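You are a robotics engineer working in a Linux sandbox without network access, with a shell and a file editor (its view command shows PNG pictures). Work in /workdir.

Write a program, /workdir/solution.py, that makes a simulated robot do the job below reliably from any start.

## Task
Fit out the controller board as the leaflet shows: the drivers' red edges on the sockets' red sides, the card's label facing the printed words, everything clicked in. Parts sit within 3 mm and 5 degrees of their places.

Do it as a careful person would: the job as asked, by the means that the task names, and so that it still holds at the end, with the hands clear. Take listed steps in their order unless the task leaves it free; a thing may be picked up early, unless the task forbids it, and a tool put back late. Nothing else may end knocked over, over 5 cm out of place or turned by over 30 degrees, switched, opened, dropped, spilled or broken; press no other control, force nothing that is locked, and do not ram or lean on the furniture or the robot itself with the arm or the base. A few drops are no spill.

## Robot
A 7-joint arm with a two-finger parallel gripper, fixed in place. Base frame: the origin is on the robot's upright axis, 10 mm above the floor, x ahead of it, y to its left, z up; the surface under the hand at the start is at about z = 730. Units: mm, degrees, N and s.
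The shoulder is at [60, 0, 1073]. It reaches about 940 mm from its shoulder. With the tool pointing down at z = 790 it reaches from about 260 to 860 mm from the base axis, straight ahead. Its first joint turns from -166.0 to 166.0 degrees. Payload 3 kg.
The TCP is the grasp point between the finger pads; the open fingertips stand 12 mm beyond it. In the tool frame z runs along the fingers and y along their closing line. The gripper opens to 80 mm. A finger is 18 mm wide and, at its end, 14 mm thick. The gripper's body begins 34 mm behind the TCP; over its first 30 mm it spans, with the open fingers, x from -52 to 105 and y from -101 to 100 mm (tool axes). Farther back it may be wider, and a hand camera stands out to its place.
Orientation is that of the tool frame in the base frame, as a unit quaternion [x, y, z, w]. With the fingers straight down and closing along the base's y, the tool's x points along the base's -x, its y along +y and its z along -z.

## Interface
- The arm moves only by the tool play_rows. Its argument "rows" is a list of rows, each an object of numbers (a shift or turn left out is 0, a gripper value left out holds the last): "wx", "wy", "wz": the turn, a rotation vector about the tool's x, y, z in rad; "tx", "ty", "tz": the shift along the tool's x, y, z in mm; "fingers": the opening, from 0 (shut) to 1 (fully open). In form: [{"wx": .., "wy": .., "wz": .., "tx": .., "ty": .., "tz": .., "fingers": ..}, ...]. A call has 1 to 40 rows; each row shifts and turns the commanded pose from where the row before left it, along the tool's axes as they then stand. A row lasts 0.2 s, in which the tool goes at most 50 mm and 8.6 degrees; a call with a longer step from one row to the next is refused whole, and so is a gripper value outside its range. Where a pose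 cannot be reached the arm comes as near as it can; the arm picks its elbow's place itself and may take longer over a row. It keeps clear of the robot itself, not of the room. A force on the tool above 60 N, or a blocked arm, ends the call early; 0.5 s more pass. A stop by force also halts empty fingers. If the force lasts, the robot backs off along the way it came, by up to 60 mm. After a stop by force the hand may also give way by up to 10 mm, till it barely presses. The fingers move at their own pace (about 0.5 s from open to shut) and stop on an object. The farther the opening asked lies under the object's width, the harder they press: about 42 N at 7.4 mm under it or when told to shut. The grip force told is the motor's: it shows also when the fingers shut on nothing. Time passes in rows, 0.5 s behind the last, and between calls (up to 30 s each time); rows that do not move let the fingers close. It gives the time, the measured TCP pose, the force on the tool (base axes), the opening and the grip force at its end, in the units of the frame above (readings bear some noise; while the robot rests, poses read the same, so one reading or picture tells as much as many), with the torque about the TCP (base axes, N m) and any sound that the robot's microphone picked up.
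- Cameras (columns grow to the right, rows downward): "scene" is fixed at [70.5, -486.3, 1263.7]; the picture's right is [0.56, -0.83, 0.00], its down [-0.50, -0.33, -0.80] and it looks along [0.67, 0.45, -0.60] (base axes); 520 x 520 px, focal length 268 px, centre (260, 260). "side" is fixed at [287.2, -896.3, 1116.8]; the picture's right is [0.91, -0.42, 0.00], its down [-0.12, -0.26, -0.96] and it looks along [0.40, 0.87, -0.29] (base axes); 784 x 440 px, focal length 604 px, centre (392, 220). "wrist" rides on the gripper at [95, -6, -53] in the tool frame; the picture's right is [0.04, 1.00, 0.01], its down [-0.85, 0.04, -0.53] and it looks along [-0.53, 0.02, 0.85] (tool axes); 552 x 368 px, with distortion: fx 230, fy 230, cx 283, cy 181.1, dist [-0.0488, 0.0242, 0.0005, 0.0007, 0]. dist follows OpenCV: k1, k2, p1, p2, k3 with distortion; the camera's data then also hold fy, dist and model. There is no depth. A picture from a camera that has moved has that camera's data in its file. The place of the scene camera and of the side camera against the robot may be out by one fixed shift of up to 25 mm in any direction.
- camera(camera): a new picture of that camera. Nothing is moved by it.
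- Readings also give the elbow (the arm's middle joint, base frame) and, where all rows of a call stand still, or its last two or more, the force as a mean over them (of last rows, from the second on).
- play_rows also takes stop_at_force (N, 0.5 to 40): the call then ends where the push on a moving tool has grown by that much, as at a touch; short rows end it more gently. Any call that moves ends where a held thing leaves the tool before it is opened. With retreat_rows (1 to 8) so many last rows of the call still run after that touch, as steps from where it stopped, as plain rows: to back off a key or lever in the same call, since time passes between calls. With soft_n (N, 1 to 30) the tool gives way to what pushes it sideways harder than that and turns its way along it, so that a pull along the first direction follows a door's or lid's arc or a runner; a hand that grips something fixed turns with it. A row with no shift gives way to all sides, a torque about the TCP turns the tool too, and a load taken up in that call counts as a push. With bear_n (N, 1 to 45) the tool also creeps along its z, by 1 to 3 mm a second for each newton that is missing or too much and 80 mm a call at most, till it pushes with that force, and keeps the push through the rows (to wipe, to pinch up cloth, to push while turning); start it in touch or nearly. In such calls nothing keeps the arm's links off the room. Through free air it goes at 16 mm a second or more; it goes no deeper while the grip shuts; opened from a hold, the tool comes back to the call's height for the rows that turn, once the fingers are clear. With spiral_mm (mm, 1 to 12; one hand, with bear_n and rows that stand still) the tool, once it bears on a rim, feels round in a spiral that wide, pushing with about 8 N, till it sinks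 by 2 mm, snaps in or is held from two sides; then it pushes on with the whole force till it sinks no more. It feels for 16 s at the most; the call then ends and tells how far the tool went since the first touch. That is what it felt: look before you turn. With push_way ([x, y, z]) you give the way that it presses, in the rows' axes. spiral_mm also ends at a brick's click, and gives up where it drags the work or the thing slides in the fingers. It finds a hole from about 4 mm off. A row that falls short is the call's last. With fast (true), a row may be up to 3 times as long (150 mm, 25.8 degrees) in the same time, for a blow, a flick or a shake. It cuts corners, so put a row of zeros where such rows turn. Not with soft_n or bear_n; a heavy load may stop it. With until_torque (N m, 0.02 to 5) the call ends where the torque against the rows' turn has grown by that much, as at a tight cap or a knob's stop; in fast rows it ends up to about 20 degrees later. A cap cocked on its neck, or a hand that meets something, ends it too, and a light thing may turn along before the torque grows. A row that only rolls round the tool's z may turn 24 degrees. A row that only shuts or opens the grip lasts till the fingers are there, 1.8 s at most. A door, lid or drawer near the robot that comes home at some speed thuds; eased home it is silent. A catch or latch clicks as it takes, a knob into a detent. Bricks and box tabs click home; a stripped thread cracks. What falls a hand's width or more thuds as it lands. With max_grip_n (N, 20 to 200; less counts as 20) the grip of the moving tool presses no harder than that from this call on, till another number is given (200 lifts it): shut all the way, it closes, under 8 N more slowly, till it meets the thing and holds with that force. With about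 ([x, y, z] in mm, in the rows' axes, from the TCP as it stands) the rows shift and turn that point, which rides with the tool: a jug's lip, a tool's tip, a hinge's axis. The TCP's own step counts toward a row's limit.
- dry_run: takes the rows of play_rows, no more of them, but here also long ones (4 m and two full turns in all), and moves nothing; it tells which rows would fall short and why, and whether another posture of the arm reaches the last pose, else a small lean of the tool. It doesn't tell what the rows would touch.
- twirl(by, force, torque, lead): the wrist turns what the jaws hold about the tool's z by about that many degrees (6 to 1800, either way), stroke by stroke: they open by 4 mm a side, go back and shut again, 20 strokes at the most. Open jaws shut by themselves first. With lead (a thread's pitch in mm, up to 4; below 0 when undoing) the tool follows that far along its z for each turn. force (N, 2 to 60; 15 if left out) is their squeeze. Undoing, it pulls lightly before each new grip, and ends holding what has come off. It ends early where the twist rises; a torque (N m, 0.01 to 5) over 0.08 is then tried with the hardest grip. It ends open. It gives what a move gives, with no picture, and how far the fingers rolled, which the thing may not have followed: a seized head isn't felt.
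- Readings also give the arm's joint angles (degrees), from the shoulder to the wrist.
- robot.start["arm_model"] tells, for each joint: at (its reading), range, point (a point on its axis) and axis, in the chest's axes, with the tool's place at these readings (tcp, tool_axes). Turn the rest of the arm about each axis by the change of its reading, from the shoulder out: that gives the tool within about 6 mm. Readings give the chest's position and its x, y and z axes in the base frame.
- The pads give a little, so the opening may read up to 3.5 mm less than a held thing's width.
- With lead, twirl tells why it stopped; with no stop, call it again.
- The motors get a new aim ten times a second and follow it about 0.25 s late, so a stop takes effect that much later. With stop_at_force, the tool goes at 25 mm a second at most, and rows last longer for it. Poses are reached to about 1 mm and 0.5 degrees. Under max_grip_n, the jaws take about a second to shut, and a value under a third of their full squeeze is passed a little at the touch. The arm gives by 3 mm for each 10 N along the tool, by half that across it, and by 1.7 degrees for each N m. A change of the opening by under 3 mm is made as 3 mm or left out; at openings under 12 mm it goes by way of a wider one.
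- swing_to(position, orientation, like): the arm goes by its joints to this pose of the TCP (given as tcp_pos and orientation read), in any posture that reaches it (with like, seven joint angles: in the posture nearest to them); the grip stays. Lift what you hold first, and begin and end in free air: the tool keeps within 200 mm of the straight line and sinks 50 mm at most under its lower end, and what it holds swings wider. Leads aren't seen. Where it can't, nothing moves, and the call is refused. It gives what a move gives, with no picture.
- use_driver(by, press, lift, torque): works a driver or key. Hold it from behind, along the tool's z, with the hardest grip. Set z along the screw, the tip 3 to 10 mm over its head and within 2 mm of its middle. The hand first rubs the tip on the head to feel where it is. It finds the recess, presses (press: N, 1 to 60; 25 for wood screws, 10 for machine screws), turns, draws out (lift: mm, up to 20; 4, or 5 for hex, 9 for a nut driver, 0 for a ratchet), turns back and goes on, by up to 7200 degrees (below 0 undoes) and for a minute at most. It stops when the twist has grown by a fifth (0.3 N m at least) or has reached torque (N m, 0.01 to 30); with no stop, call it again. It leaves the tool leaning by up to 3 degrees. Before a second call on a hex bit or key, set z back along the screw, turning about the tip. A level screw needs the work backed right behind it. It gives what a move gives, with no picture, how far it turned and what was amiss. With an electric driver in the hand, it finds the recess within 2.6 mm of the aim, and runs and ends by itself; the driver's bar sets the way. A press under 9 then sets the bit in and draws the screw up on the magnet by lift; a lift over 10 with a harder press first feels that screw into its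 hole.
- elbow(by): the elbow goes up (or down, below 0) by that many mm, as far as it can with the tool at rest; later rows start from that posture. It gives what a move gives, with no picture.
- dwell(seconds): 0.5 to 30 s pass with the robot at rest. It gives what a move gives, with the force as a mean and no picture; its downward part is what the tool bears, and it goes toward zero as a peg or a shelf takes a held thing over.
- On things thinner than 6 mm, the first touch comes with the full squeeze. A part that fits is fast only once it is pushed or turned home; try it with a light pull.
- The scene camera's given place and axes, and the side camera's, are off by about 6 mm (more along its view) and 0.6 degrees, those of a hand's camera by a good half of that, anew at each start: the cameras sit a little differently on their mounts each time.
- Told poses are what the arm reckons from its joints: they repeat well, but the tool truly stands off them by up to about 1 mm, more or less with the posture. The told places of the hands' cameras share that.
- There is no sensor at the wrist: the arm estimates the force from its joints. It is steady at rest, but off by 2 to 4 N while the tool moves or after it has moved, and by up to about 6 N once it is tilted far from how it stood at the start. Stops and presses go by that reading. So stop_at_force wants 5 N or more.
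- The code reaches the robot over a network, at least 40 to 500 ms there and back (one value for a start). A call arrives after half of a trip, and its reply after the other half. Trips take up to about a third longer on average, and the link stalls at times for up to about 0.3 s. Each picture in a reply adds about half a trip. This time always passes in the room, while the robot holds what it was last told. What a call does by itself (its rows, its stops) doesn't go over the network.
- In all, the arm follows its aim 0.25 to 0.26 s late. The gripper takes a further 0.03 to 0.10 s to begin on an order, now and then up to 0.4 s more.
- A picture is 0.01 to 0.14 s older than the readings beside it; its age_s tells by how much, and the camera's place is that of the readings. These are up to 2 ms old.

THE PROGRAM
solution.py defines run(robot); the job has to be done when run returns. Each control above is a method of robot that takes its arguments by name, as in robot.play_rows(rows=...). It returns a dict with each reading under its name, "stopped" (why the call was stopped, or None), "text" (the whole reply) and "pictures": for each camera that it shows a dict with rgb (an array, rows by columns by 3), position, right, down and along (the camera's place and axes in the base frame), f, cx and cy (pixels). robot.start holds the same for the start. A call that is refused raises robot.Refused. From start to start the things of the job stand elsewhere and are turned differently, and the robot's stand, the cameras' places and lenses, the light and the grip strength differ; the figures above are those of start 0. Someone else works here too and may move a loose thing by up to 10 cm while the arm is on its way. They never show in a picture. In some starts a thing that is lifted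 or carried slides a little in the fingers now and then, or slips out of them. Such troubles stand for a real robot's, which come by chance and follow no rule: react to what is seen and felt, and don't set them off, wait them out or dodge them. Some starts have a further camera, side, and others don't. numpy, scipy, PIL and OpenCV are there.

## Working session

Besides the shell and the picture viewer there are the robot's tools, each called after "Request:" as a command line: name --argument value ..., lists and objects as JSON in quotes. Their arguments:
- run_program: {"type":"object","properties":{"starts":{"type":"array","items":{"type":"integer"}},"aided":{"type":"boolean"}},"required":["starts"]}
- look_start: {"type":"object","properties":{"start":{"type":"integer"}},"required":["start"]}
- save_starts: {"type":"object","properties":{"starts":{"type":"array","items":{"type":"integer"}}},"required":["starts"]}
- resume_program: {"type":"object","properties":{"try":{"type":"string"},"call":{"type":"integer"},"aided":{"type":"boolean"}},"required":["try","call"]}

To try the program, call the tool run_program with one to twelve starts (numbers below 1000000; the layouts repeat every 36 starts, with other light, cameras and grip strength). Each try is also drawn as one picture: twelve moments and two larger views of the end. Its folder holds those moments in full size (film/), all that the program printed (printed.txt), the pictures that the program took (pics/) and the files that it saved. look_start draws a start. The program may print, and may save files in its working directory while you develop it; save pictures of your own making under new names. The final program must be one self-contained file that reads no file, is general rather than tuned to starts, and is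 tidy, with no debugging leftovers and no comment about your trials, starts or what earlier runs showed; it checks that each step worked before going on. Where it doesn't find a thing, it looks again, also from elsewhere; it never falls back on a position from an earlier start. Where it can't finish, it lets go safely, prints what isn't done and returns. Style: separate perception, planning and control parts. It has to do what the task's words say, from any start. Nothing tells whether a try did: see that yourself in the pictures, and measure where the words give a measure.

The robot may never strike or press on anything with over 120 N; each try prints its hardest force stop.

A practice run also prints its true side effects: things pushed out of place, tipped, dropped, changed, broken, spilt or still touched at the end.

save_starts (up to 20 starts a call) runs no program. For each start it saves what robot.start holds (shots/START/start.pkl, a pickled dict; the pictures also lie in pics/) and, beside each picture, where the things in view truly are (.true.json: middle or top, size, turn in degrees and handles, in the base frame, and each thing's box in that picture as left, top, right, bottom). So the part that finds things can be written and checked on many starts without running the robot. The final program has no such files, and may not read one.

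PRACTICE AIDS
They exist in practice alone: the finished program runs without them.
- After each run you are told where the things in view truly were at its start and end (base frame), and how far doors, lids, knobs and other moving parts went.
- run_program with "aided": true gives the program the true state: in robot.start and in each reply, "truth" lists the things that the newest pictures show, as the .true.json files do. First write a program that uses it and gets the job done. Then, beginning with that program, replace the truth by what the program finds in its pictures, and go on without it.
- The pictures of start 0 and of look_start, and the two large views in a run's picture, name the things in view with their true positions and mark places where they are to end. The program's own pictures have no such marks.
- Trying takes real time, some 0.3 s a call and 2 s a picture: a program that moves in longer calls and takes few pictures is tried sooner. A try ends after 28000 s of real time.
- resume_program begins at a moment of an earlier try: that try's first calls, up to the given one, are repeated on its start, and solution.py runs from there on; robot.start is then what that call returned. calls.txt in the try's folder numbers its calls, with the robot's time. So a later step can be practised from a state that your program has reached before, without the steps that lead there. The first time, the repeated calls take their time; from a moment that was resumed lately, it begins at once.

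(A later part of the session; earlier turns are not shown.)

```bash
cd /workdir && W=170 dev/lg 030_start12 | sed -n '166,184p'; W=170 dev/lg 030_start12 | sed -n '/FIT the fan/,$p'; cat src/30_parts.py
```

```text
[396 661s] search fuser ev 63 v [76, 77] at [ 38.5 -198.9 -7.1] tilt 88 m 2.15 c 0.79 p 0.69 e 0.91 rest T [ 0.7 -0.7 0.3] tilt 88
[396 661s] plan fuser ev 64 stand tilt -48 yaw 104 m 0.06 bite 0.12 w 18.8 open 31.8 0.2s
[398 665s] swing_to [] F [0.0, 0.1, 3.0] w 32.5 q [ 21 12 -2 154 -20 6 -140]
[400 668s] swing_to [] F [-0.1, 0.8, 2.3] w 32.5 q [ 27 14 -12 150 -59 4 -91]
[402 671s] swing_to [] F [1.2, -0.1, 2.3] w 32.5 q [ 21 14 -5 146 -79 14 -58]
[410 682s] creep 2.7 xy [0.3 0.4] tilt -48 F [2.5 0.3 3.1]
[411 683s] grip 17.4
[416 691s] follow [78, 79] True [-0.5 -0.3] -0.03 sc 0.15 sh 0.80
[416 691s] hold fuser ev 65 v [78, 79] [0. 0. 0.] T [ 0.4 -1.7 1.7] tilt 39 
[418 695s] swing_to [] F [0.7, -1.9, 1.1] w 17.4 q [ -3 39 20 111 49 6 -82]
[420 699s] swing_to [] F [0.6, -2.1, 3.9] w 17.4 q [-29 48 46 121 25 -9 -74]
[427 706s] creep 6.4 xy [-0.4 -0.2] tilt 40 F [-0.1 -1.4 3. ]
[434 713s] creep 6.7 xy [ 0.1 -0.3] tilt 40 F [ 1.8 -2. 3. ]
[442 721s] creep 0.5 xy [-0. 0.4] tilt 40 F [-2.3 -1.9 3.9]
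[446 726s] swing_to [] F [-0.2, -1.8, 2.4] w 28.4 q [-21 43 34 122 8 -11 -46]
[448 730s] swing_to [] F [0.8, 0.8, 1.4] w 28.4 q [ 7 35 5 121 7 -3 -12]
[450 732s] swing_to [] F [0.0, -3.1, 2.1] w 28.4 q [ 14 34 -4 118 -8 6 16]
[454 738s] follow [80, 81] True [0.1 0.4] -0.03 sc 0.19 sh 0.79
[454 738s] search fuser ev 66 v [80, 81] at [148.1 -40.2 10.7] tilt 0 m 1.93 c 0.87 p 0.00 e 0.75 rest T [ 0.4 -1.4 0.1] tilt 0
[826 1331s] FIT the fan
[830 1340s] follow [173, 174] True [-0.2 0.7] -0.12 sc 0.21 sh 0.88
[830 1340s] search fan ev 170 v [173, 174] at [-197.9 82.8 16.6] tilt 0 m 2.14 c 0.85 p 0.62 e 0.88 rest T [ 1.3 -0.7 0. ] tilt 0
[830 1340s] plan fan ev 171 seat tilt -0 yaw 134 m 1.00 bite 1.00 w 39.6 open 50.6 0.0s
[836 1353s] creep 0.0 xy [-0.3 0.1] tilt -0 F [-0.6 1.3 3.1]
[837 1355s] grip 38.5
[842 1362s] follow [175, 176] True [ 1. -0.3] 0.05 sc 0.13 sh 0.66
[842 1362s] hold fan ev 172 v [175, 176] [0. 0. 0.] T [ 0.9 -0.6 0.2] tilt 0 
[848 1370s] touch r5 F [-1.1, 1.6, 3.4] w 38.2 q [ 7 42 23 98 -22 43 -92]
[848 1370s] lower 10.3 xy [ 0.8 -0.1] tilt 0 F [-1.1 1.6 3.4]
[853 1377s] press 5 False h 3.7 F [-1.4 0.5 6.3]
[858 1385s] press 21 False h 4.6 F [-2. -0.5 22. ]
[864 1392s] follow [177, 178] True [0.6 0.4] 0.05 sc 0.13 sh 0.63
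[864 1392s] hold fan ev 173 v [177, 178] SLID [0. 0. 2.] T [ 0.5 -0.6 2.8] tilt 0 
[870 1401s] touch r7 F [-0.8, -0.4, 3.0] w 38.2 q [ 7 42 23 98 -22 43 -92]
[870 1401s] lower 8.5 xy [0.6 0.3] tilt 0 F [-0.8 -0.4 3. ]
[872 1404s] press 5 False h 7.5 F [-1.3 -0.4 5.5]
[878 1413s] press 21 False h 8.5 F [-1.7 -0.5 22.5]
[884 1420s] follow [179, 180] True [ 0. -0.1] -0.05 sc 0.13 sh 0.64
[884 1420s] hold fan ev 174 v [179, 180] [0. 0. 0.] T [ 1.4 -1.1 1. ] tilt 0 
[890 1429s] touch r8 F [0.0, 0.0, 2.8] w 38.2 q [ 7 42 23 98 -23 43 -92]
[890 1429s] lower 6.9 xy [ 0.4 -0.1] tilt 0 F [0. 0. 2.8]
[892 1432s] press 5 False h 5.7 F [-3.3 -2.2 9.2]
[896 1438s] press 21 False h 6.6 F [-2.2 -1.8 22.5]
[902 1445s] follow [181, 182] True [0. 0.5] -0.00 sc 0.14 sh 0.65
[902 1445s] hold fan ev 175 v [181, 182] SLID [0. 0. 3.] T [ 1. -0.3 4.5] tilt 0 
[902 1445s] PRINT the fan: the part has slid in the fingers; trying again.
[905 1449s] hold fan ev 176 v [183] [0. 0. 0.] T [ 1. -1.1 1.9] tilt 0 
[908 1455s] creep 0.4 xy [-0.3 0.1] tilt 0 F [-0.4 -0.3 5.4]
[914 1462s] search fan ev 177 v [184, 185] at [ 39.4 -204. -2.2] tilt 0 m 2.21 c 0.84 p 0.74 e 0.90 rest T [ 1.5 -0.3 0.2] tilt 0
[914 1462s] plan fan ev 178 seat tilt -0 yaw 134 m 1.00 bite 1.00 w 39.6 open 50.6 0.0s
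[920 1471s] creep -0.1 xy [-0.6 -0.2] tilt -0 F [-1.2 -1.2 2.2]
[921 1472s] grip 38.5
[926 1480s] follow [186, 187] True [-0.2 -0.1] -0.00 sc 0.14 sh 0.66
[926 1480s] hold fan ev 179 v [186, 187] SLID [0. 0. 4.] T [ 1.3 -1.1 3.9] tilt 0 
[932 1490s] touch r12 F [-1.4, 0.3, 2.8] w 38.2 q [ 7 43 23 98 -24 43 -91]
[932 1490s] lower 2.6 xy [-0.2 0.2] tilt 0 F [-1.4 0.3 2.8]
[934 1492s] press 5 False h 1.5 F [-3.9 -1.9 5.7]
[940 1501s] press 21 False h 2.3 F [-2.2 -0.4 21.9]
[946 1510s] play_rows ['heard: snap'] F [-4.0, -2.2, 39.3] w 38.2 q [ 7 43 23 98 -24 42 -91]
[946 1510s] press 50 True h 1.1 F [-4.5 -3. 36.3]
[953 1520s] follow [188, 189] True [ 0.8 -0.5] -0.04 sc 0.18 sh 0.83
[953 1520s] refine fan ev 180 v [188, 189] at [ 0. 23.5 46.9] tilt 0 m 1.99 c 0.54 p 0.71 e 0.89 free T [ 1.7 -1.1 1.3] tilt 0
[953 1520s] off [ 0. -0.3 0.9] 0.3
[954 1523s] PRINT Not done: the two-way plug


# ======================================================================================
# Perception: colours and parts
# ======================================================================================

# Hue with its half width, then the ranges of saturation and of brightness against the wood.
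SHADES = {
    "red": (3, 14, 0.4, 1, 0, 9), "orange": (21.5, 11.5, 0.52, 1, 0, 9), "yellow": (48, 8, 0.52, 1, 0, 9),
    "gold": (40, 12, 0.35, 1, 0, 9), "blue": (220, 12, 0.45, 1, 0, 9), "navy": (252, 34, 0.2, 1, 0, 0.9),
    "teal": (183, 15, 0.32, 1, 0.45, 9), "pcb": (140, 25, 0.25, 1, 0, 0.8), "white": (0, 180, 0, 0.16, 0.5, 9),
    "steel": (0, 180, 0, 0.18, 0.28, 9), "grey": (0, 180, 0, 0.15, 0.15, 1.1), "black": (0, 180, 0, 0.3, 0, 0.42),
    "label": (0, 180, 0, 0.2, 0.3, 9),
}


def within(value, low, high, softness):
    return np.exp(-0.5 * (np.maximum(np.maximum(low - value, value - high), 0) / softness) ** 2)


class Palette:
    """The colours of the bare surfaces as this camera shows them under this light."""

    def __init__(self, views, kit, scale):
        def colour(xs, ys, z):
            points = apply(kit, scale * np.array(list(itertools.product(xs, ys, [z]))))
            rgb = np.vstack([view.rgb[view.pixel(view.project(points[view.sees(points)]))] for view in views]) + 1
            return np.median(rgb / rgb.mean(1, keepdims=True), axis=0) * np.median(rgb.mean(1))

        grey = colour(range(-100, 101, 10), (-62, 62), 4.9)
        self.balance = np.float32(grey.mean() / grey * [0.99, 0.99, 1.02])
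        floors = {"wood": colour(range(-280, 281, 10), (-78, 120), 0), "mat": colour(range(-150, 50, 10), (-130, -170), -9),
                  "table": colour(range(-340, -100, 10), (150, 180), -9), "pcb": colour(range(-80, 81, 5), (-15, 3), 9.4)}
        self.floors = {name: self.hsv(rgb[None, None])[:, 0, 0] for name, rgb in floors.items()}

    def hsv(self, rgb):
        return np.moveaxis(cv2.cvtColor(np.float32(rgb) * self.balance, cv2.COLOR_RGB2HSV), -1, 0)


class Evidence:
    """For each pixel of a view: how well a material fits it, against what is known to lie there."""

    def __init__(self, view, world, known, cell):
        self.hue, self.saturation, value = world.palette.hsv(view.rgb)
        self.noise = 2 / (value + 5)
        fits = {name: self.tinted(hue, 0, 0.8 * saturation, 1.12 * saturation)
                for name, (hue, saturation, _) in world.palette.floors.items()}
        fits["wood"] *= view.cover(world.kit.pose, world.kit.shape.boxes[:1], 4)
        fits["pcb"] *= view.cover(world.board.pose, world.board.shape.boxes[:1], 4)
        albedo = np.array([floor[2] for floor in world.palette.floors.values()])[np.argmax(list(fits.values()), 0)]
        light = np.where(view.clear, value / albedo, np.median(value / albedo))
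        light = cv2.medianBlur(np.uint8(np.clip(128 * light, 4, 255)), 2 * int(22 / cell) + 1) / np.float32(128)
        self.brightness = value / (light * world.palette.floors["wood"][2])
        fits["table"] *= ~view.cover(world.kit.pose, world.kit.shape.boxes[:1], -2)
        self.floor = np.max([fit * within(value / (light * world.palette.floors[name][2]), 0.6, 1.5, 0.1)
                             for name, fit in fits.items()], 0)
        self.open, self.taken, self.cache = view.clear.copy(), np.zeros_like(value), {}
        for thing in known:
            for material in set(thing.shape.materials) - {"wood", "pcb"}:
                mask = view.cover(thing.pose, thing.shape.boxes[[m == material for m in thing.shape.materials]], 1.0)
                if material is None:
                    self.open &= ~mask
                elif mask.any():
                    self.taken = np.maximum(self.taken, mask * self.fit(material))

    def tinted(self, hue, spread, pale, full):
        apart = np.radians(np.maximum(np.abs(wrap(self.hue - np.float32(hue))) - spread, 0))
        return (within(self.saturation * np.cos(apart), pale, full, 0.04 + self.noise)
                * within(self.saturation * np.sin(apart), 0, 0, 0.03 + self.noise))

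    def fit(self, material):
        if material not in self.cache:
            *tint, dark, bright = SHADES[material]
            fit = self.tinted(*tint) * within(self.brightness, dark, bright, 0.08)
            self.cache[material] = np.maximum(fit, 0.55 * self.fit("black")) if material == "navy" else fit
        return self.cache[material]

    def strange(self):
        return self.open * (1 - np.maximum(self.floor, self.taken))

    def of(self, material):
        """From -1, the bare floor, to 1, this material and nothing known."""
        fit, explained = self.fit(material), np.maximum(self.floor, self.taken)
        vote = (fit - explained - 0.4 * (1 - fit) * (1 - explained)) * (1 - 0.6 * self.taken) * self.open
        return np.float32(0.15 + 0.3 * vote if material == "gold" else vote) * self.open


class PoseScore:
    """How well a shape at many poses near a point covers its colours in some views."""

    def __init__(self, views, world, known, shape, point):
        self.shape, self.point, self.cell = shape, point, max(0.55, shape.radius / 70)
        near = [(thing.pose, thing.boxes_near(point, shape.radius + 35)) for thing in known]
        self.near = [(T, boxes) for T, boxes in near if len(boxes)]
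        self.cuts = [view.cut_out(point, shape.radius + 20, self.cell) for view in views]
        self.evidence = [Evidence(cut, world, known, self.cell) for cut in self.cuts]
        self.sharp = [[evidence.of(material) for material in shape.skin.materials] for evidence in self.evidence]
        self.blur(0.5)

    def blur(self, pixels):
        self.maps = [np.array([cv2.GaussianBlur(image, (0, 0), pixels) for image in images]) for images in self.sharp]

    def __call__(self, rots, middles, unhidden=itertools.repeat(True)):
        """The area that fits less the area that does not, and the whole area shown, for each pose."""
        skin, score, area = self.shape.skin, 0, 0
        points = np.float32(skin.points - self.shape.middle).T
        for cut, maps, free in zip(self.cuts, self.maps, unhidden):
            sight, size = cut.eye - middles, maps.shape[1]
            side = np.float32(unit(np.einsum("ni,nij->nj", sight, rots)))
            weight = np.maximum(side @ skin.areas.T, 0) * skin.shows[(side @ skin.SIDES.T).argmax(1)] * free
            q = (np.float32(cut.pose[:3, :3].T @ rots).reshape(-1, 3) @ points).reshape(len(rots), 3, -1)
            q -= np.float32(sight @ cut.pose[:3, :3])[..., None]
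            uv = np.clip(q[:, :2] * (np.float32(cut.focal[0]) / q[:, 2:]) + size / 2, 0, size - 1).astype(np.int32)
            votes = maps.ravel()[(np.int32(skin.material) * size + uv[:, 1]) * size + uv[:, 0]]
            nearness = ((cut.eye - self.point) ** 2).sum() / (sight ** 2).sum(1) / len(self.cuts)
            score, area = score + nearness * (weight * votes).sum(1), area + nearness * weight.sum(1)
        return score, area

    def unhidden(self, T):
        """For each view, the patches of the skin that no known thing hides."""
        points = apply(T, self.shape.skin.points)
        return [~hidden(points, cut.eye, self.near, 1.2) for cut in self.cuts]

    def at(self, T):
        score, area = self(T[None, :3, :3], apply(T, self.shape.middle)[None], self.unhidden(T))
        return score[0], max(area[0], 30)

    def pattern(self, T):
        """How alike the pattern of colours on the shape's skin is to the drawing's, from -1 to 1."""
        skin, sums = self.shape.skin, np.zeros(3)
        drawn = hues([COLOURS[material] for material in skin.materials])[skin.material] * [1, 1, 4]
        for cut, free in zip(self.cuts, self.unhidden(T)):
            side, pixel = unit(apply(inverse(T), cut.eye) - self.shape.middle), cut.pixel(cut.project(apply(T, skin.points)))
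            weight = np.maximum(skin.areas @ side, 0) * skin.shows[(skin.SIDES @ side).argmax()] * cut.clear[pixel] * free + 1e-9
            a, b = (tones - np.average(tones, 0, weight) for tones in (drawn, hues(cut.rgb[pixel]) * [1, 1, 4]))
            sums += [weight @ product.sum(1) for product in (a * b, a * a + 0.01, b * b + 0.01)]
        return sums[0] / np.sqrt(sums[1] * sums[2])

    def spill(self, T, colour):
        """How much of a colour shows just outside the shape's outline."""
        rings = [cut.cover(T, self.shape.boxes, 5) & ~cut.cover(T, self.shape.boxes, 1.5) for cut in self.cuts]
        k = self.shape.skin.materials.index(colour)
        return sum((maps[k][ring] > 0.5).sum() for maps, ring in zip(self.sharp, rings)) / (np.sum(rings) + 1)

    def climb(self, rots, middles, stages):
        """Random steps uphill from many poses, fewer and finer stage by stage. Gives poses, the best first."""
        dice = np.random.default_rng(0)
        for keep, tries, mm, degrees, blur, rounds in stages:
            self.blur(blur)
            scores = np.concatenate([self(rots[i:i + 400], middles[i:i + 400])[0] for i in range(0, len(rots), 400)])
            best = distinct(rots, middles, scores, keep)
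            rots, middles = rots[best], middles[best]
            for _ in range(rounds):
                steps = dice.normal(size=(len(rots), tries, 6)) * dice.uniform(0, 1, (len(rots), tries, 2)).repeat(3, -1)
                steps[:, 0] = 0
                turned = Rotation.from_rotvec(np.radians(degrees) * steps[..., 3:].reshape(-1, 3)).as_matrix()
                rots = turned @ rots.repeat(tries, 0)
                middles = (middles[:, None] + mm * steps[..., :3]).reshape(-1, 3)
                best = self(rots, middles)[0].reshape(-1, tries).argmax(1) + np.arange(0, len(rots), tries)
                rots, middles = rots[best], middles[best]
        best = distinct(rots, middles, self(rots, middles)[0], len(rots))
        return [pose(rots[i], middles[i] - rots[i] @ self.shape.middle) for i in best]


def distinct(rots, middles, scores, count):
    """Indices of the best poses that are not alike."""
    left, chosen = np.argsort(-scores), []
    while len(left) and len(chosen) < count:
        chosen.append(left[0])
        alike = (rots[left] * rots[left[0]]).sum((1, 2)) > 1 + 2 * np.cos(np.radians(22))
        left = left[~(alike & (np.linalg.norm(middles[left] - middles[left[0]], axis=1) < 5))]
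    return chosen


ALL_TURNS = Rotation.random(1500, random_state=0).as_matrix()
CLIMB = ((70, 10, 2.0, 14, 2.5, 3), (24, 16, 1.3, 9, 1.5, 4), (6, 40, 0.7, 5, 0.7, 5))


def lay(face, T=np.eye(4)):
    """T's orientation after the least turn that brings a face's outward normal straight down."""
    normal = T[:3, :3] @ face
    axis = np.cross(normal, -EZ)
    return turn(axis if np.linalg.norm(axis) > 1e-6 else EX, angle(normal, -EZ)) @ pose(T[:3, :3])


def rested(shape, T, face, floor):
    """The shape lying on a face on a level floor, its middle where it is at T."""
    flat = lay(face, T)
    at = apply(T, shape.middle) - apply(flat, shape.middle)
    return shift(*at[:2], floor - apply(flat, shape.corners)[:, 2].min()) @ flat


def first_guesses(part, point, levels):
    """Turns and middles: the part turned any way with its main colour at the point, and resting near the point."""
    shape = part.shape
    key = shape.skin.points[shape.skin.material == shape.skin.materials.index(part.colour)].mean(0)
    rots, middles = list(ALL_TURNS), list(point + ALL_TURNS @ (shape.middle - key))
    for face, yaw in itertools.product(shape.rests, range(0, 360, 20)):
        rot = (turn(EZ, yaw) @ lay(face))[:3, :3]
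        height = ((shape.corners - shape.middle) @ face).max()
        for x, y, level in itertools.product((-5, 0, 5), (-5, 0, 5), levels):
            rots.append(rot)
            middles.append((point[0] + x, point[1] + y, level + height))
    return np.array(rots), np.array(middles)


Sighting = collections.namedtuple("Sighting", "merit pose resting colour pattern edges")


class Finder:
    """Fits a part to some views of the place round a point."""

    def __init__(self, views, world, part, point):
        self.views, self.world, self.part, self.point, self.shape = views, world, part, point, part.shape
        self.score = PoseScore(views, world, world.known(part), part.shape, point)

    def search(self):
        """The likeliest of all poses."""
        levels = self.world.levels(self.part)
        poses = self.score.climb(*first_guesses(self.part, self.point, levels), CLIMB)
        best, area = self.score.at(poses[0])
        guesses = [(T, True) for T in self.world.slots(self.part) if np.linalg.norm(apply(T, self.shape.middle) - self.point) < 15]
        for T in (T for T in poses if self.score.at(T)[0] > best - 0.2 * area):
            guesses.append((T, False))
            low = apply(T, self.shape.corners)[:, 2].min()
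            for face, floor, way in itertools.product(self.shape.rests, levels, (np.eye(4), HALF_TURN)):
                if angle(T[:3, :3] @ face, -EZ) < 32 and abs(low - floor) < 7:
                    middle = apply(T, self.shape.middle)
                    flat = rested(self.shape, shift(middle) @ way @ shift(-middle) @ T, face, floor)
                    new = not any(resting and np.less(gap(flat @ twin, U), (1.2, 8)).all() for U, resting in guesses for twin in self.part.ways)
                    if new and (way is not HALF_TURN or self.score.at(flat)[0] > best - 0.4 * area):
                        guesses.append((flat, True))
        return max((self.refine(T, resting, area) for T, resting in guesses), key=lambda sighting: sighting.merit)

    def refine(self, T, resting, area=None, loyalty=0.0):
        """Fit the edges from a pose and rate the result. The other way round is taken if it fits better by loyalty."""
        score, area = self.score, area or self.score.at(T)[1]
        sigma = (2, 2, 0.15, 0.2, 0.2, 6) if resting else (2, 2, 2, 8, 8, 6)
        for reaches in ((4, 3), (2.5, 2, 1.5)):
            if len(self.part.ways) == 1:
                T = max(T, T @ HALF_TURN, key=lambda U: score.at(U)[0] / area + 0.5 * score.pattern(U) + loyalty * (U is T))
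            T, edges = fit_edges(self.views, self.shape, T, reaches, sigma, others=score.near)
        hull = apply(T, np.vstack([self.shape.corners, self.shape.skin.points]))
        air = min([hull[:, 2].min() - self.world.table] + [box_distance(apply(inverse(U), hull), boxes).min() for U, boxes in score.near])
        slotted = angle(T[:3, 2], EZ) < 20 and any(gap(T, slot)[0] < 7 for slot in self.world.slots(self.part))
        adrift = -3 if slotted else np.clip(abs(air) - 0.8, 0, 6)
        colour, pattern = score.at(T)[0] / area, score.pattern(T)
        merit = colour + 0.5 * pattern + edges + 0.1 * resting - 0.07 * adrift - 1.5 * score.spill(T, self.part.colour)
        return Sighting(merit, T, resting, colour, pattern, edges)


def find_hold(views, world, part, hold):
    """How a part sits in the fingers, from views taken while holding it: as before, unless a slide fits clearly better."""
    middle = apply(hold, part.shape.middle)
    slides = floor_grid((4, 10), 1).reshape(-1, 3)[:, [0, 2, 1]] + 5 * EZ
    merits = -0.015 * np.linalg.norm(slides * [3, 0, 0.7], axis=1)
    for view in views:
        score = PoseScore([view], world, world.known(part), part.shape, apply(view.tool, middle + 4 * EZ))
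        rots = np.tile((view.tool @ hold)[:3, :3], (len(slides), 1, 1))
        merits += score(rots, apply(view.tool, middle + slides))[0] / max(score.at(view.tool @ hold)[1], 80) / len(views)

    def rating(k):
        in_hand = [view.in_tool_frame() for view in views]
        return merits[k] + fit_edges(in_hand, part.shape, shift(slides[k]) @ hold, (2.5, 2, 1.5), (0.2, 0.2, 0.2, 0.3, 0.6, 0.3))[1]

    best, still = merits.argmax(), np.abs(slides).sum(1).argmin()
    slid = np.linalg.norm(slides[best]) > 1.5 and rating(best) > rating(still) + 0.05
    return shift(slides[best]) @ hold if slid else hold
```

```bash
cd /workdir && for d in runs/02[5-7]_* runs/030_*; do [ -f $d/log.txt ] && echo -n "$(basename $d): " && sed -n '/FIT the fan/,$p' $d/log.txt | grep -E "press|SLID" | sed -E 's/.*press ([0-9]+) (.)[a-z]* h ([-0-9.]+).*/\1\2:\3/; s/.*SLID (\[[^]]*\]).*/SLID\1/' | tr '\n' ' ' && echo; done | grep ":.*:"
```

```text
027_start10: 5F:1.3 21T:0.2 50T:0.2 
027_start11: 5F:1.5 21F:1.3 50T:0.4 
027_start13: 5F:1.0 21F:0.9 50T:-0.1 
027_start14: 5F:1.4 21F:1.2 50T:-0.1 
027_start15: 5F:1.4 21F:1.2 50T:-2.2 
027_start2: 5F:2.0 21F:1.9 50T:0.6 
027_start4: 5T:0.2 21T:0.2 50T:0.2 
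027_start6: 5F:1.2 21F:1.0 50T:-1.7 
027_start7: 5F:1.7 21T:0.8 50T:0.8 
030_start12: 5F:3.7 21F:4.6 SLID[0. 0. 2.] 5F:7.5 21F:8.5 5F:5.7 21F:6.6 SLID[0. 0. 3.] SLID[0. 0. 4.] 5F:1.5 21F:2.3 50T:1.1 
030_start16: 5F:1.3 21T:1.3 50T:1.3 
030_start17: 5F:2.1 21T:1.8 50T:1.8 
030_start18: 5F:1.7 21T:1.4 50T:1.4 
030_start19: 5F:1.4 21F:2.4 50T:1.3 
030_start20: 5F:1.4 21F:2.3 50T:1.2 
030_start21: 5F:1.5 21T:1.2 50T:1.2 
030_start22: 5T:-1.2 21T:-0.2 50T:-0.2 
030_start23: 5F:1.8 21T:1.7 50T:1.7 
030_start3: 5F:1.4 21F:2.4 50T:0.9 
030_start9: 5F:1.3 21T:1.4 50T:1.4 
```

```bash
cd /workdir && grep -h PRINT runs/02[6-9]_*/log.txt runs/030_*/log.txt | sed -E 's/^\[[^]]*\] PRINT //; s/^[^:]*: //' | cut -c1-80 | sort | uniq -c | sort -rn; cat src/20_views.py
```

```text
     18 All parts are clicked in.
     13 the fingers did not close on the part as planned; trying again.
     10 the fingers met something on the way down; trying again.
      5 stopped in row 11: the held thing left the tool; the commanded pose is now the m
      4 stopped in row 9: the held thing left the tool; the commanded pose is now the me
      3 stopped in row 6: the held thing left the tool; the commanded pose is now the me
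      3 stopped in row 16: the held thing left the tool; the commanded pose is now the m
      2 the two-way plug
      1 the part has slid in the fingers; trying again.
      1 stopped in row 3: the held thing left the tool; the commanded pose is now the me
      1 stopped in row 26: the held thing left the tool; the commanded pose is now the m
      1 stopped in row 24: the held thing left the tool; the commanded pose is now the m
      1 stopped in row 20: the held thing left the tool; the commanded pose is now the m
      1 stopped in row 1: the force on the tool passed its limit at 60 N (the readings a
      1 stopped in row 19: the held thing left the tool; the commanded pose is now the m
      1 stopped in row 15: the held thing left the tool; the commanded pose is now the m
      1 nothing is fitted.


# ======================================================================================
# Perception: pictures, edge fits and the kit
# ======================================================================================

def finger_boxes(opening):
    """The two fingers in the tool frame."""
    steps = (((-4, 12), 0, 14.5), ((-10, -4), 6, 20), ((-16, -10), 9, 24), ((-34, -16), 10, 27))
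    return np.array([box((18, far - near), z, 0, side * (opening + near + far) / 2)
                     for side in (-1, 1) for z, near, far in steps])


@functools.lru_cache(maxsize=8)
def pixel_rays(columns, rows, fx, fy, cx, cy, *dist):
    """Each pixel's line of sight in the camera's frame."""
    flat = np.float32(np.stack(np.meshgrid((np.arange(columns) - cx) / fx, (np.arange(rows) - cy) / fy), -1))
    if any(dist):
        flat = cv2.undistortPoints(flat.reshape(-1, 1, 2), np.eye(3), np.array(dist)).reshape(flat.shape)
    return np.dstack([flat, np.ones_like(flat[..., 0])])


class View:
    """One picture with its camera; tool and opening are given for the wrist camera."""

    def __init__(self, picture, tool=None, opening=0.0, mount=np.eye(4)):
        self.rgb = cv2.GaussianBlur(np.asarray(picture["rgb"], np.float32), (0, 0), 0.6)
        self.size = np.array(self.rgb.shape[1::-1])
        axes = np.transpose([picture[name] for name in ("right", "down", "along")])
        self.told = pose(Rotation.from_matrix(axes).as_matrix(), picture["position"])
        self.focal = np.array([picture["f"], picture.get("fy", picture["f"])])
        self.centre = np.array([picture["cx"], picture["cy"]])
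        self.dist = [float(k) for k in picture.get("dist", np.zeros(5))]
        self.rays = pixel_rays(*self.size, *self.focal, *self.centre, *self.dist)
        self.tool, self.opening = tool, opening
        self.set_mount(mount)

    def set_mount(self, mount):
        self.pose = self.told @ mount
        self.eye = self.pose[:3, 3]
        self.clear = np.ones(self.rgb.shape[:2], bool)
        if self.tool is not None:
            self.clear = ~self.cover(self.tool, finger_boxes(self.opening), 0.8)
        self.clear[[0, 1, -2, -1]] = self.clear[:, [0, 1, -2, -1]] = False

    def in_tool_frame(self):
        view = copy.copy(self)
        view.pose = inverse(self.tool) @ self.pose
        view.eye = view.pose[:3, 3]
        return view

    def lens(self, q):
        """Pixels of points given in the camera's frame."""
        k1, k2, p1, p2, k3 = self.dist
        depth = np.maximum(q[..., 2], 1.0)
        x, y = q[..., 0] / depth, q[..., 1] / depth
        x, y = np.clip(x, -8, 8), np.clip(y, -8, 8)
        r = np.minimum(x * x + y * y, 3.5)
        bulge = 1 + r * (k1 + r * (k2 + r * k3))
        return np.stack([x * bulge + 2 * p1 * x * y + p2 * (r + 2 * x * x),
                         y * bulge + 2 * p2 * x * y + p1 * (r + 2 * y * y)], -1) * self.focal + self.centre

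    def project(self, points):
        return self.lens(apply(inverse(self.pose), points))

    def pixel(self, uv):
        """Index (rows, columns) of the nearest pixels; points outside land on the picture's border."""
        return tuple(np.clip(uv[..., k] + 0.5, 0, int(self.size[k]) - 1).astype(np.int32) for k in (1, 0))

    def sees(self, points):
        return self.clear[self.pixel(self.project(points))]

    def cover(self, T, boxes, grow=0.0):
        """Mask of the pixels that the boxes cover."""
        mask = np.zeros(self.rgb.shape[:2], bool)
        camera = inverse(T) @ self.pose
        q = apply(inverse(camera), corners(boxes + [[-grow], [grow]]))
        uv, ahead = self.lens(q), q[..., 2:] > 5
        spare = 1 + 0.04 * np.ptp(uv, axis=1).max(1, keepdims=True) + 1e5 * ~ahead.all(1)
        low, high = np.clip([uv.min(1) - spare, uv.max(1) + spare + 1], 0, self.size).astype(int)
        for i in np.flatnonzero((high > low).all(1) & ahead.any((1, 2))):
            window = np.s_[low[i, 1]:high[i, 1], low[i, 0]:high[i, 0]]
            mask[window] |= blocked(camera[:3, 3], cv2.transform(self.rays[window], camera[:3, :3]), boxes[[i]], -grow)
        return mask

    def cut_out(self, point, radius, cell):
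        """The picture round a point, as a plain camera aimed at it would show it with cell mm to a pixel."""
        half, along = int(radius / cell), unit(point - self.eye)
        right = unit(np.cross(self.pose[:3, 1], along))
        down, focal = np.cross(along, right), round(np.linalg.norm(point - self.eye) / cell)
        u = np.arange(-half, half + 1)[:, None] / focal
        uv = self.project(self.eye + 100 * (along + u * right + u[:, None] * down))
        cut = View(dict(rgb=self.sample(uv), position=self.eye, right=right, down=down, along=along,
                        f=focal, cx=half, cy=half))
        cut.clear &= self.clear[self.pixel(uv)]
        return cut

    def sample(self, uv, image=None, smooth=cv2.INTER_LINEAR):
        uv = uv.astype(np.float32)
        return cv2.remap(self.rgb if image is None else image, uv[..., 0], uv[..., 1], smooth,
                         borderMode=cv2.BORDER_REPLICATE)


class EdgeMatch:
    """Where the picture has an edge beside each visible edge point of a shape posed at T."""

    def __init__(self, view, shape, T, reach, others=()):
        self.view = view
        world = apply(T, shape.edge_points)
        uv = view.project(world)
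        keep = np.flatnonzero(view.clear[view.pixel(uv)])
        keep = keep[~hidden(world[keep], view.eye, ((T, shape.boxes), *others))]
        self.points, uv = shape.edge_points[keep], uv[keep]
        along = unit(view.project(apply(T, self.points + 0.1 * shape.edge_ways[keep])) - uv)
        self.across = along[:, ::-1] * [1, -1]
        self.found, self.weight = uv, np.zeros(len(uv))
        if len(uv) > 2:
            offset, strength = self.search(uv, along, reach)
            self.found = uv + offset[:, None] * self.across
            self.weight = np.clip((strength - 1.5) / 8, 0, 1) * np.where(self.crowded(uv, along), 0.15, 1)

    def search(self, uv, along, reach):
        steps = np.arange(-reach - 1, reach + 1.01, 0.5)
        line = uv[:, None] + steps[:, None] * self.across[:, None]
        profile = np.mean([self.view.sample(line + side * along[:, None], smooth=cv2.INTER_CUBIC)
                           for side in (-1, 0, 1)], 0)
        slope = np.linalg.norm(profile[:, 2:] - profile[:, :-2], axis=-1)
        a, b, c, steps = slope[:, :-2], slope[:, 1:-1], slope[:, 2:], steps[2:-2]
        peaks = np.where((b >= a) & (b > c), b * np.exp(-1.5 * (steps / reach) ** 2), 0)
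        best = np.arange(len(uv)), peaks.argmax(1)
        a, b, c = a[best], b[best], c[best]
        fine = np.clip(0.25 * (a - c) / np.minimum(a - 2 * b + c, -1e-6), -0.5, 0.5)
        return steps[best[1]] + fine, np.where(peaks[best] > 0, b, 0)

    def crowded(self, uv, along):
        """Points with another, parallel edge too near to tell the two apart."""
        i, j = cKDTree(uv).query_pairs(3.2, output_type="ndarray").T
        apart = np.abs(((uv[i] - uv[j]) * self.across[i]).sum(1))
        near = (apart > 0.5) & (apart < 2.6) & (np.abs((along[i] * along[j]).sum(1)) > 0.95)
        return np.isin(np.arange(len(uv)), np.r_[i[near], j[near]])

    def error(self, in_camera):
        return ((self.view.lens(apply(in_camera, self.points)) - self.found) * self.across).sum(1)

    def share(self, T, within=0.8):
        """The share of the edge points that have an edge right at them."""
        on_edge = (np.abs(self.error(inverse(self.view.pose) @ T)) < within) & (self.weight > 0.02)
        return on_edge.sum() / max(len(on_edge), 20)


def adjust(matches, placing, x, sigma, softness, rounds=1):
    """Robust least squares on edge matches. placing(x) gives each match's pose in its camera; x ~ 0 +- sigma."""
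    def errors(values):
        return np.concatenate([match.error(T) for match, T in zip(matches, placing(values))])

    weight, prior = np.concatenate([match.weight for match in matches]), np.asarray(sigma, float) ** -2
    for _ in range(rounds):
        error, step = errors(x), np.zeros(len(x))
        slopes = np.transpose([(errors(x + 1e-5 * d) - error) / 1e-5 for d in np.eye(len(x))])
        for _ in range(6):
            w = weight / (1 + ((error + slopes @ step) / softness) ** 2)
            step = -np.linalg.solve(slopes.T @ (slopes * w[:, None]) + np.diag(prior), slopes.T @ (w * error) + prior * x)
        x = x + step
    return x


def fit_edges(views, shape, T, reaches, sigma, axes=np.eye(3), others=()):
    """Refine a pose on the pictures' edges; sigma is the doubt in mm and degrees along and about the given axes."""
    pivot = pose(axes, apply(T, shape.middle))
    sigma = np.maximum(np.r_[sigma[:3], np.radians(sigma[3:])], 1e-5)
    x = np.zeros(6)

    def moved(values):
        return pivot @ twist(values) @ inverse(pivot) @ T

    for reach in reaches:
        matches = [EdgeMatch(view, shape, moved(x), reach, others) for view in views]
        x = adjust(matches, lambda values: [inverse(view.pose) @ moved(values) for view in views], x, sigma, 0.25 * reach)
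    return moved(x), np.mean([match.share(moved(x)) for match in matches])


def edge_maps(view):
    """For eight directions, how clearly each pixel lies on an edge that runs across that direction."""
    level = np.log(view.rgb + 25)
    du, dv = (cv2.Sobel(level, cv2.CV_32F, *order, scale=1 / 8) for order in ((1, 0), (0, 1)))
    steep = np.sqrt((du * du + dv * dv).sum(-1))
    maps = []
    for a in np.arange(8) * np.pi / 8:
        across = ((du * np.float32(np.cos(a)) + dv * np.float32(np.sin(a))) ** 2).sum(-1) / (steep ** 2 + 1e-6)
        strength = across ** 3 * steep / (steep + 0.08)
        maps.append(strength - cv2.GaussianBlur(strength, (0, 0), 3))
    return np.array(maps) * view.clear


def find_slide(views, things, point, leeway, others=()):
    """The level move that best lays the things' edges round a point onto the pictures' edges, and how well it does."""
    points = np.vstack([apply(thing.pose, thing.shape.edge_points) for thing in things])
    ways = np.vstack([thing.shape.edge_ways @ thing.pose[:3, :3].T for thing in things])
    weights = np.exp(-0.5 * ((points - point) ** 2).sum(1) / 90 ** 2)
    solids = [(thing.pose, thing.shape.boxes) for thing in things] + list(others)
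    shifts, yaws = floor_grid((leeway, leeway), max(0.6, leeway / 26)).reshape(-1, 3), np.arange(-leeway, leeway + 1) * 0.3
    score, total = np.zeros((len(yaws), len(shifts))), 0
    for view in views:
        seen = np.flatnonzero(view.sees(points) & (weights > 0.15))
        seen = seen[~hidden(points[seen], view.eye, solids)]
        seen = seen[::len(seen) // 500 + 1]
        maps, uv = edge_maps(view), view.project(points[seen])
        along = view.project(points[seen] + 0.1 * ways[seen]) - uv
        across = np.rint(np.arctan2(along[:, 0], -along[:, 1]) * 8 / np.pi).astype(int) % 8
        slopes = np.float32([view.project(points[seen] + way) - uv for way in (EX, EY)])
        moves = np.einsum("sk,kpc->spc", np.float32(shifts[:, :2]), slopes)
        for k, yaw in enumerate(yaws):
            turned = np.float32(view.project(point + apply(turn(EZ, yaw), points[seen] - point)))
            score[k] += maps[(across, *view.pixel(turned + moves))] @ weights[seen]
        total += weights[seen].sum()
    score = score / (total + 100) - 0.0007 * np.linalg.norm(shifts, axis=1) - 0.003 * np.abs(yaws)[:, None]
    k, i = np.unravel_index(score.argmax(), score.shape)
    return shift(point + shifts[i]) @ turn(EZ, yaws[k]) @ shift(-point), score[k, i]


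def hues(rgb):
    """Two hue channels and a weak brightness channel; a colour cast only adds a constant to them."""
    level = np.log(np.asarray(rgb, np.float32) + 8)
    return np.stack([level[..., 0] - level[..., 1], level[..., 1] - level[..., 2], 0.3 * level.mean(-1)], -1)


def floor_grid(half, cell):
    xs, ys = (cell * np.arange(-int(h / cell), int(h / cell) + 1) for h in half)
    return np.stack(np.broadcast_arrays(xs, ys[:, None], 0.0), -1)


def kit_from_above(half, cell):
    grid = floor_grid(half, cell)[..., :2]
    image = np.full(grid.shape[:2] + (3,), COLOURS["table"], np.float32)
    for material, b in [("mat", box((440, 200), (0, 0), -70, -180))] + draw_kit()[0] + draw_controller()[0]:
        if material:
            image[((grid >= b[0, :2]) & (grid <= b[1, :2])).all(-1)] = COLOURS[material]
    return cv2.GaussianBlur(hues(image), (0, 0), 0.8)


def match_kit(view, guess, half, leeway, cell, yaws, scales):
    """Slide a drawing of the kit over the picture as seen from above. Gives likeness, pose and scale."""
    templates = [kit_from_above(half, cell / scale) for scale in scales]
    grid = floor_grid(np.add(half, leeway), cell)
    best = (-1.0, guess, 1.0)
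    for yaw in yaws:
        frame = guess @ turn(EZ, yaw)
        uv = view.project(apply(frame, grid))
        image, seen = hues(view.sample(uv)), view.clear[view.pixel(uv)]
        if seen.sum() < 100:
            continue
        image[~seen] = np.median(image[seen], axis=0)
        image[::2, ::2] += 0.05
        for scale, template in zip(scales, templates):
            _, likeness, _, (u, v) = cv2.minMaxLoc(cv2.matchTemplate(image, template, cv2.TM_CCOEFF_NORMED))
            if likeness > best[0]:
                best = (likeness, frame @ shift(grid[v + template.shape[0] // 2, u + template.shape[1] // 2]), scale)
    return best


def spot_kit(view, around):
    """The kit's rough pose from one far picture, with its likeness."""
    return match_kit(view, shift(around), (340, 160), 650, 6, np.arange(0, 360, 6), [0.97])[:2]


def spot_controller(view, guess, scale, leeway):
    """The controller's pose and apparent scale in one near picture, with the share of its edges found."""
    lift = shift(0, 0, 13)
    _, T, scale = match_kit(view, guess @ lift, (125, 78), leeway, 1.5, np.arange(-8, 9, 2) * leeway / 60,
                            scale * (1 + np.arange(-5, 6) * leeway / 2400))
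    shape = Shape(draw_controller(), scale, 2.5)
    T, share = fit_edges([view], shape, T @ inverse(lift), (6, 4, 3, 2, 1.5), (8, 8, 15, 0.3, 0.3, 3))
    return share, T, scale


def meeting_point(origins, ways):
    flat = np.eye(3) - unit(ways)[:, :, None] * unit(ways)[:, None]
    return np.linalg.solve(flat.sum(0), np.einsum("nij,nj->i", flat, origins))


def calibrate(views, spots):
    """The controller's pose, the kit's scale and the wrist camera's true seat, from views all round."""
    nominal = Shape(draw_controller(), 1.0, 2.5)
    eyes = np.array([view.eye for view in views])
    start = pose(turn(EZ, heading(spots[0][1][:3, 0]))[:3, :3],
                 meeting_point(eyes, [T[:3, 3] for _, T, _ in spots] - eyes))

    def scaled(T, scale):
        return T @ np.diag([scale, scale, scale, 1])

    def unpack(x):
        return start @ twist([*x[:3], 0, 0, x[3]]), 1 + x[4], twist(x[5:11])

    def placing(x):
        T, scale, mount = unpack(x)
        return [inverse(view.told @ mount @ twist(wobble)) @ scaled(T, scale)
                for view, wobble in zip(views, x[11:].reshape(-1, 6))]

    sigma = [30, 30, 30, 0.1, 0.2] + [3] * 3 + [0.007] * 3 + ([0.1] * 3 + [0.0004] * 3) * len(views)
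    matches = [EdgeMatch(view, nominal, scaled(T, scale), 1.5) for view, (_, T, scale) in zip(views, spots)]
    x = adjust(matches, placing, np.zeros(len(sigma)), sigma, 30, rounds=2)
    for reach in (2, 1.5):
        matches = [EdgeMatch(view, nominal, view.pose @ T, reach) for view, T in zip(views, placing(x))]
        x = adjust(matches, placing, x, sigma, 0.25 * reach)
    return unpack(x)
```

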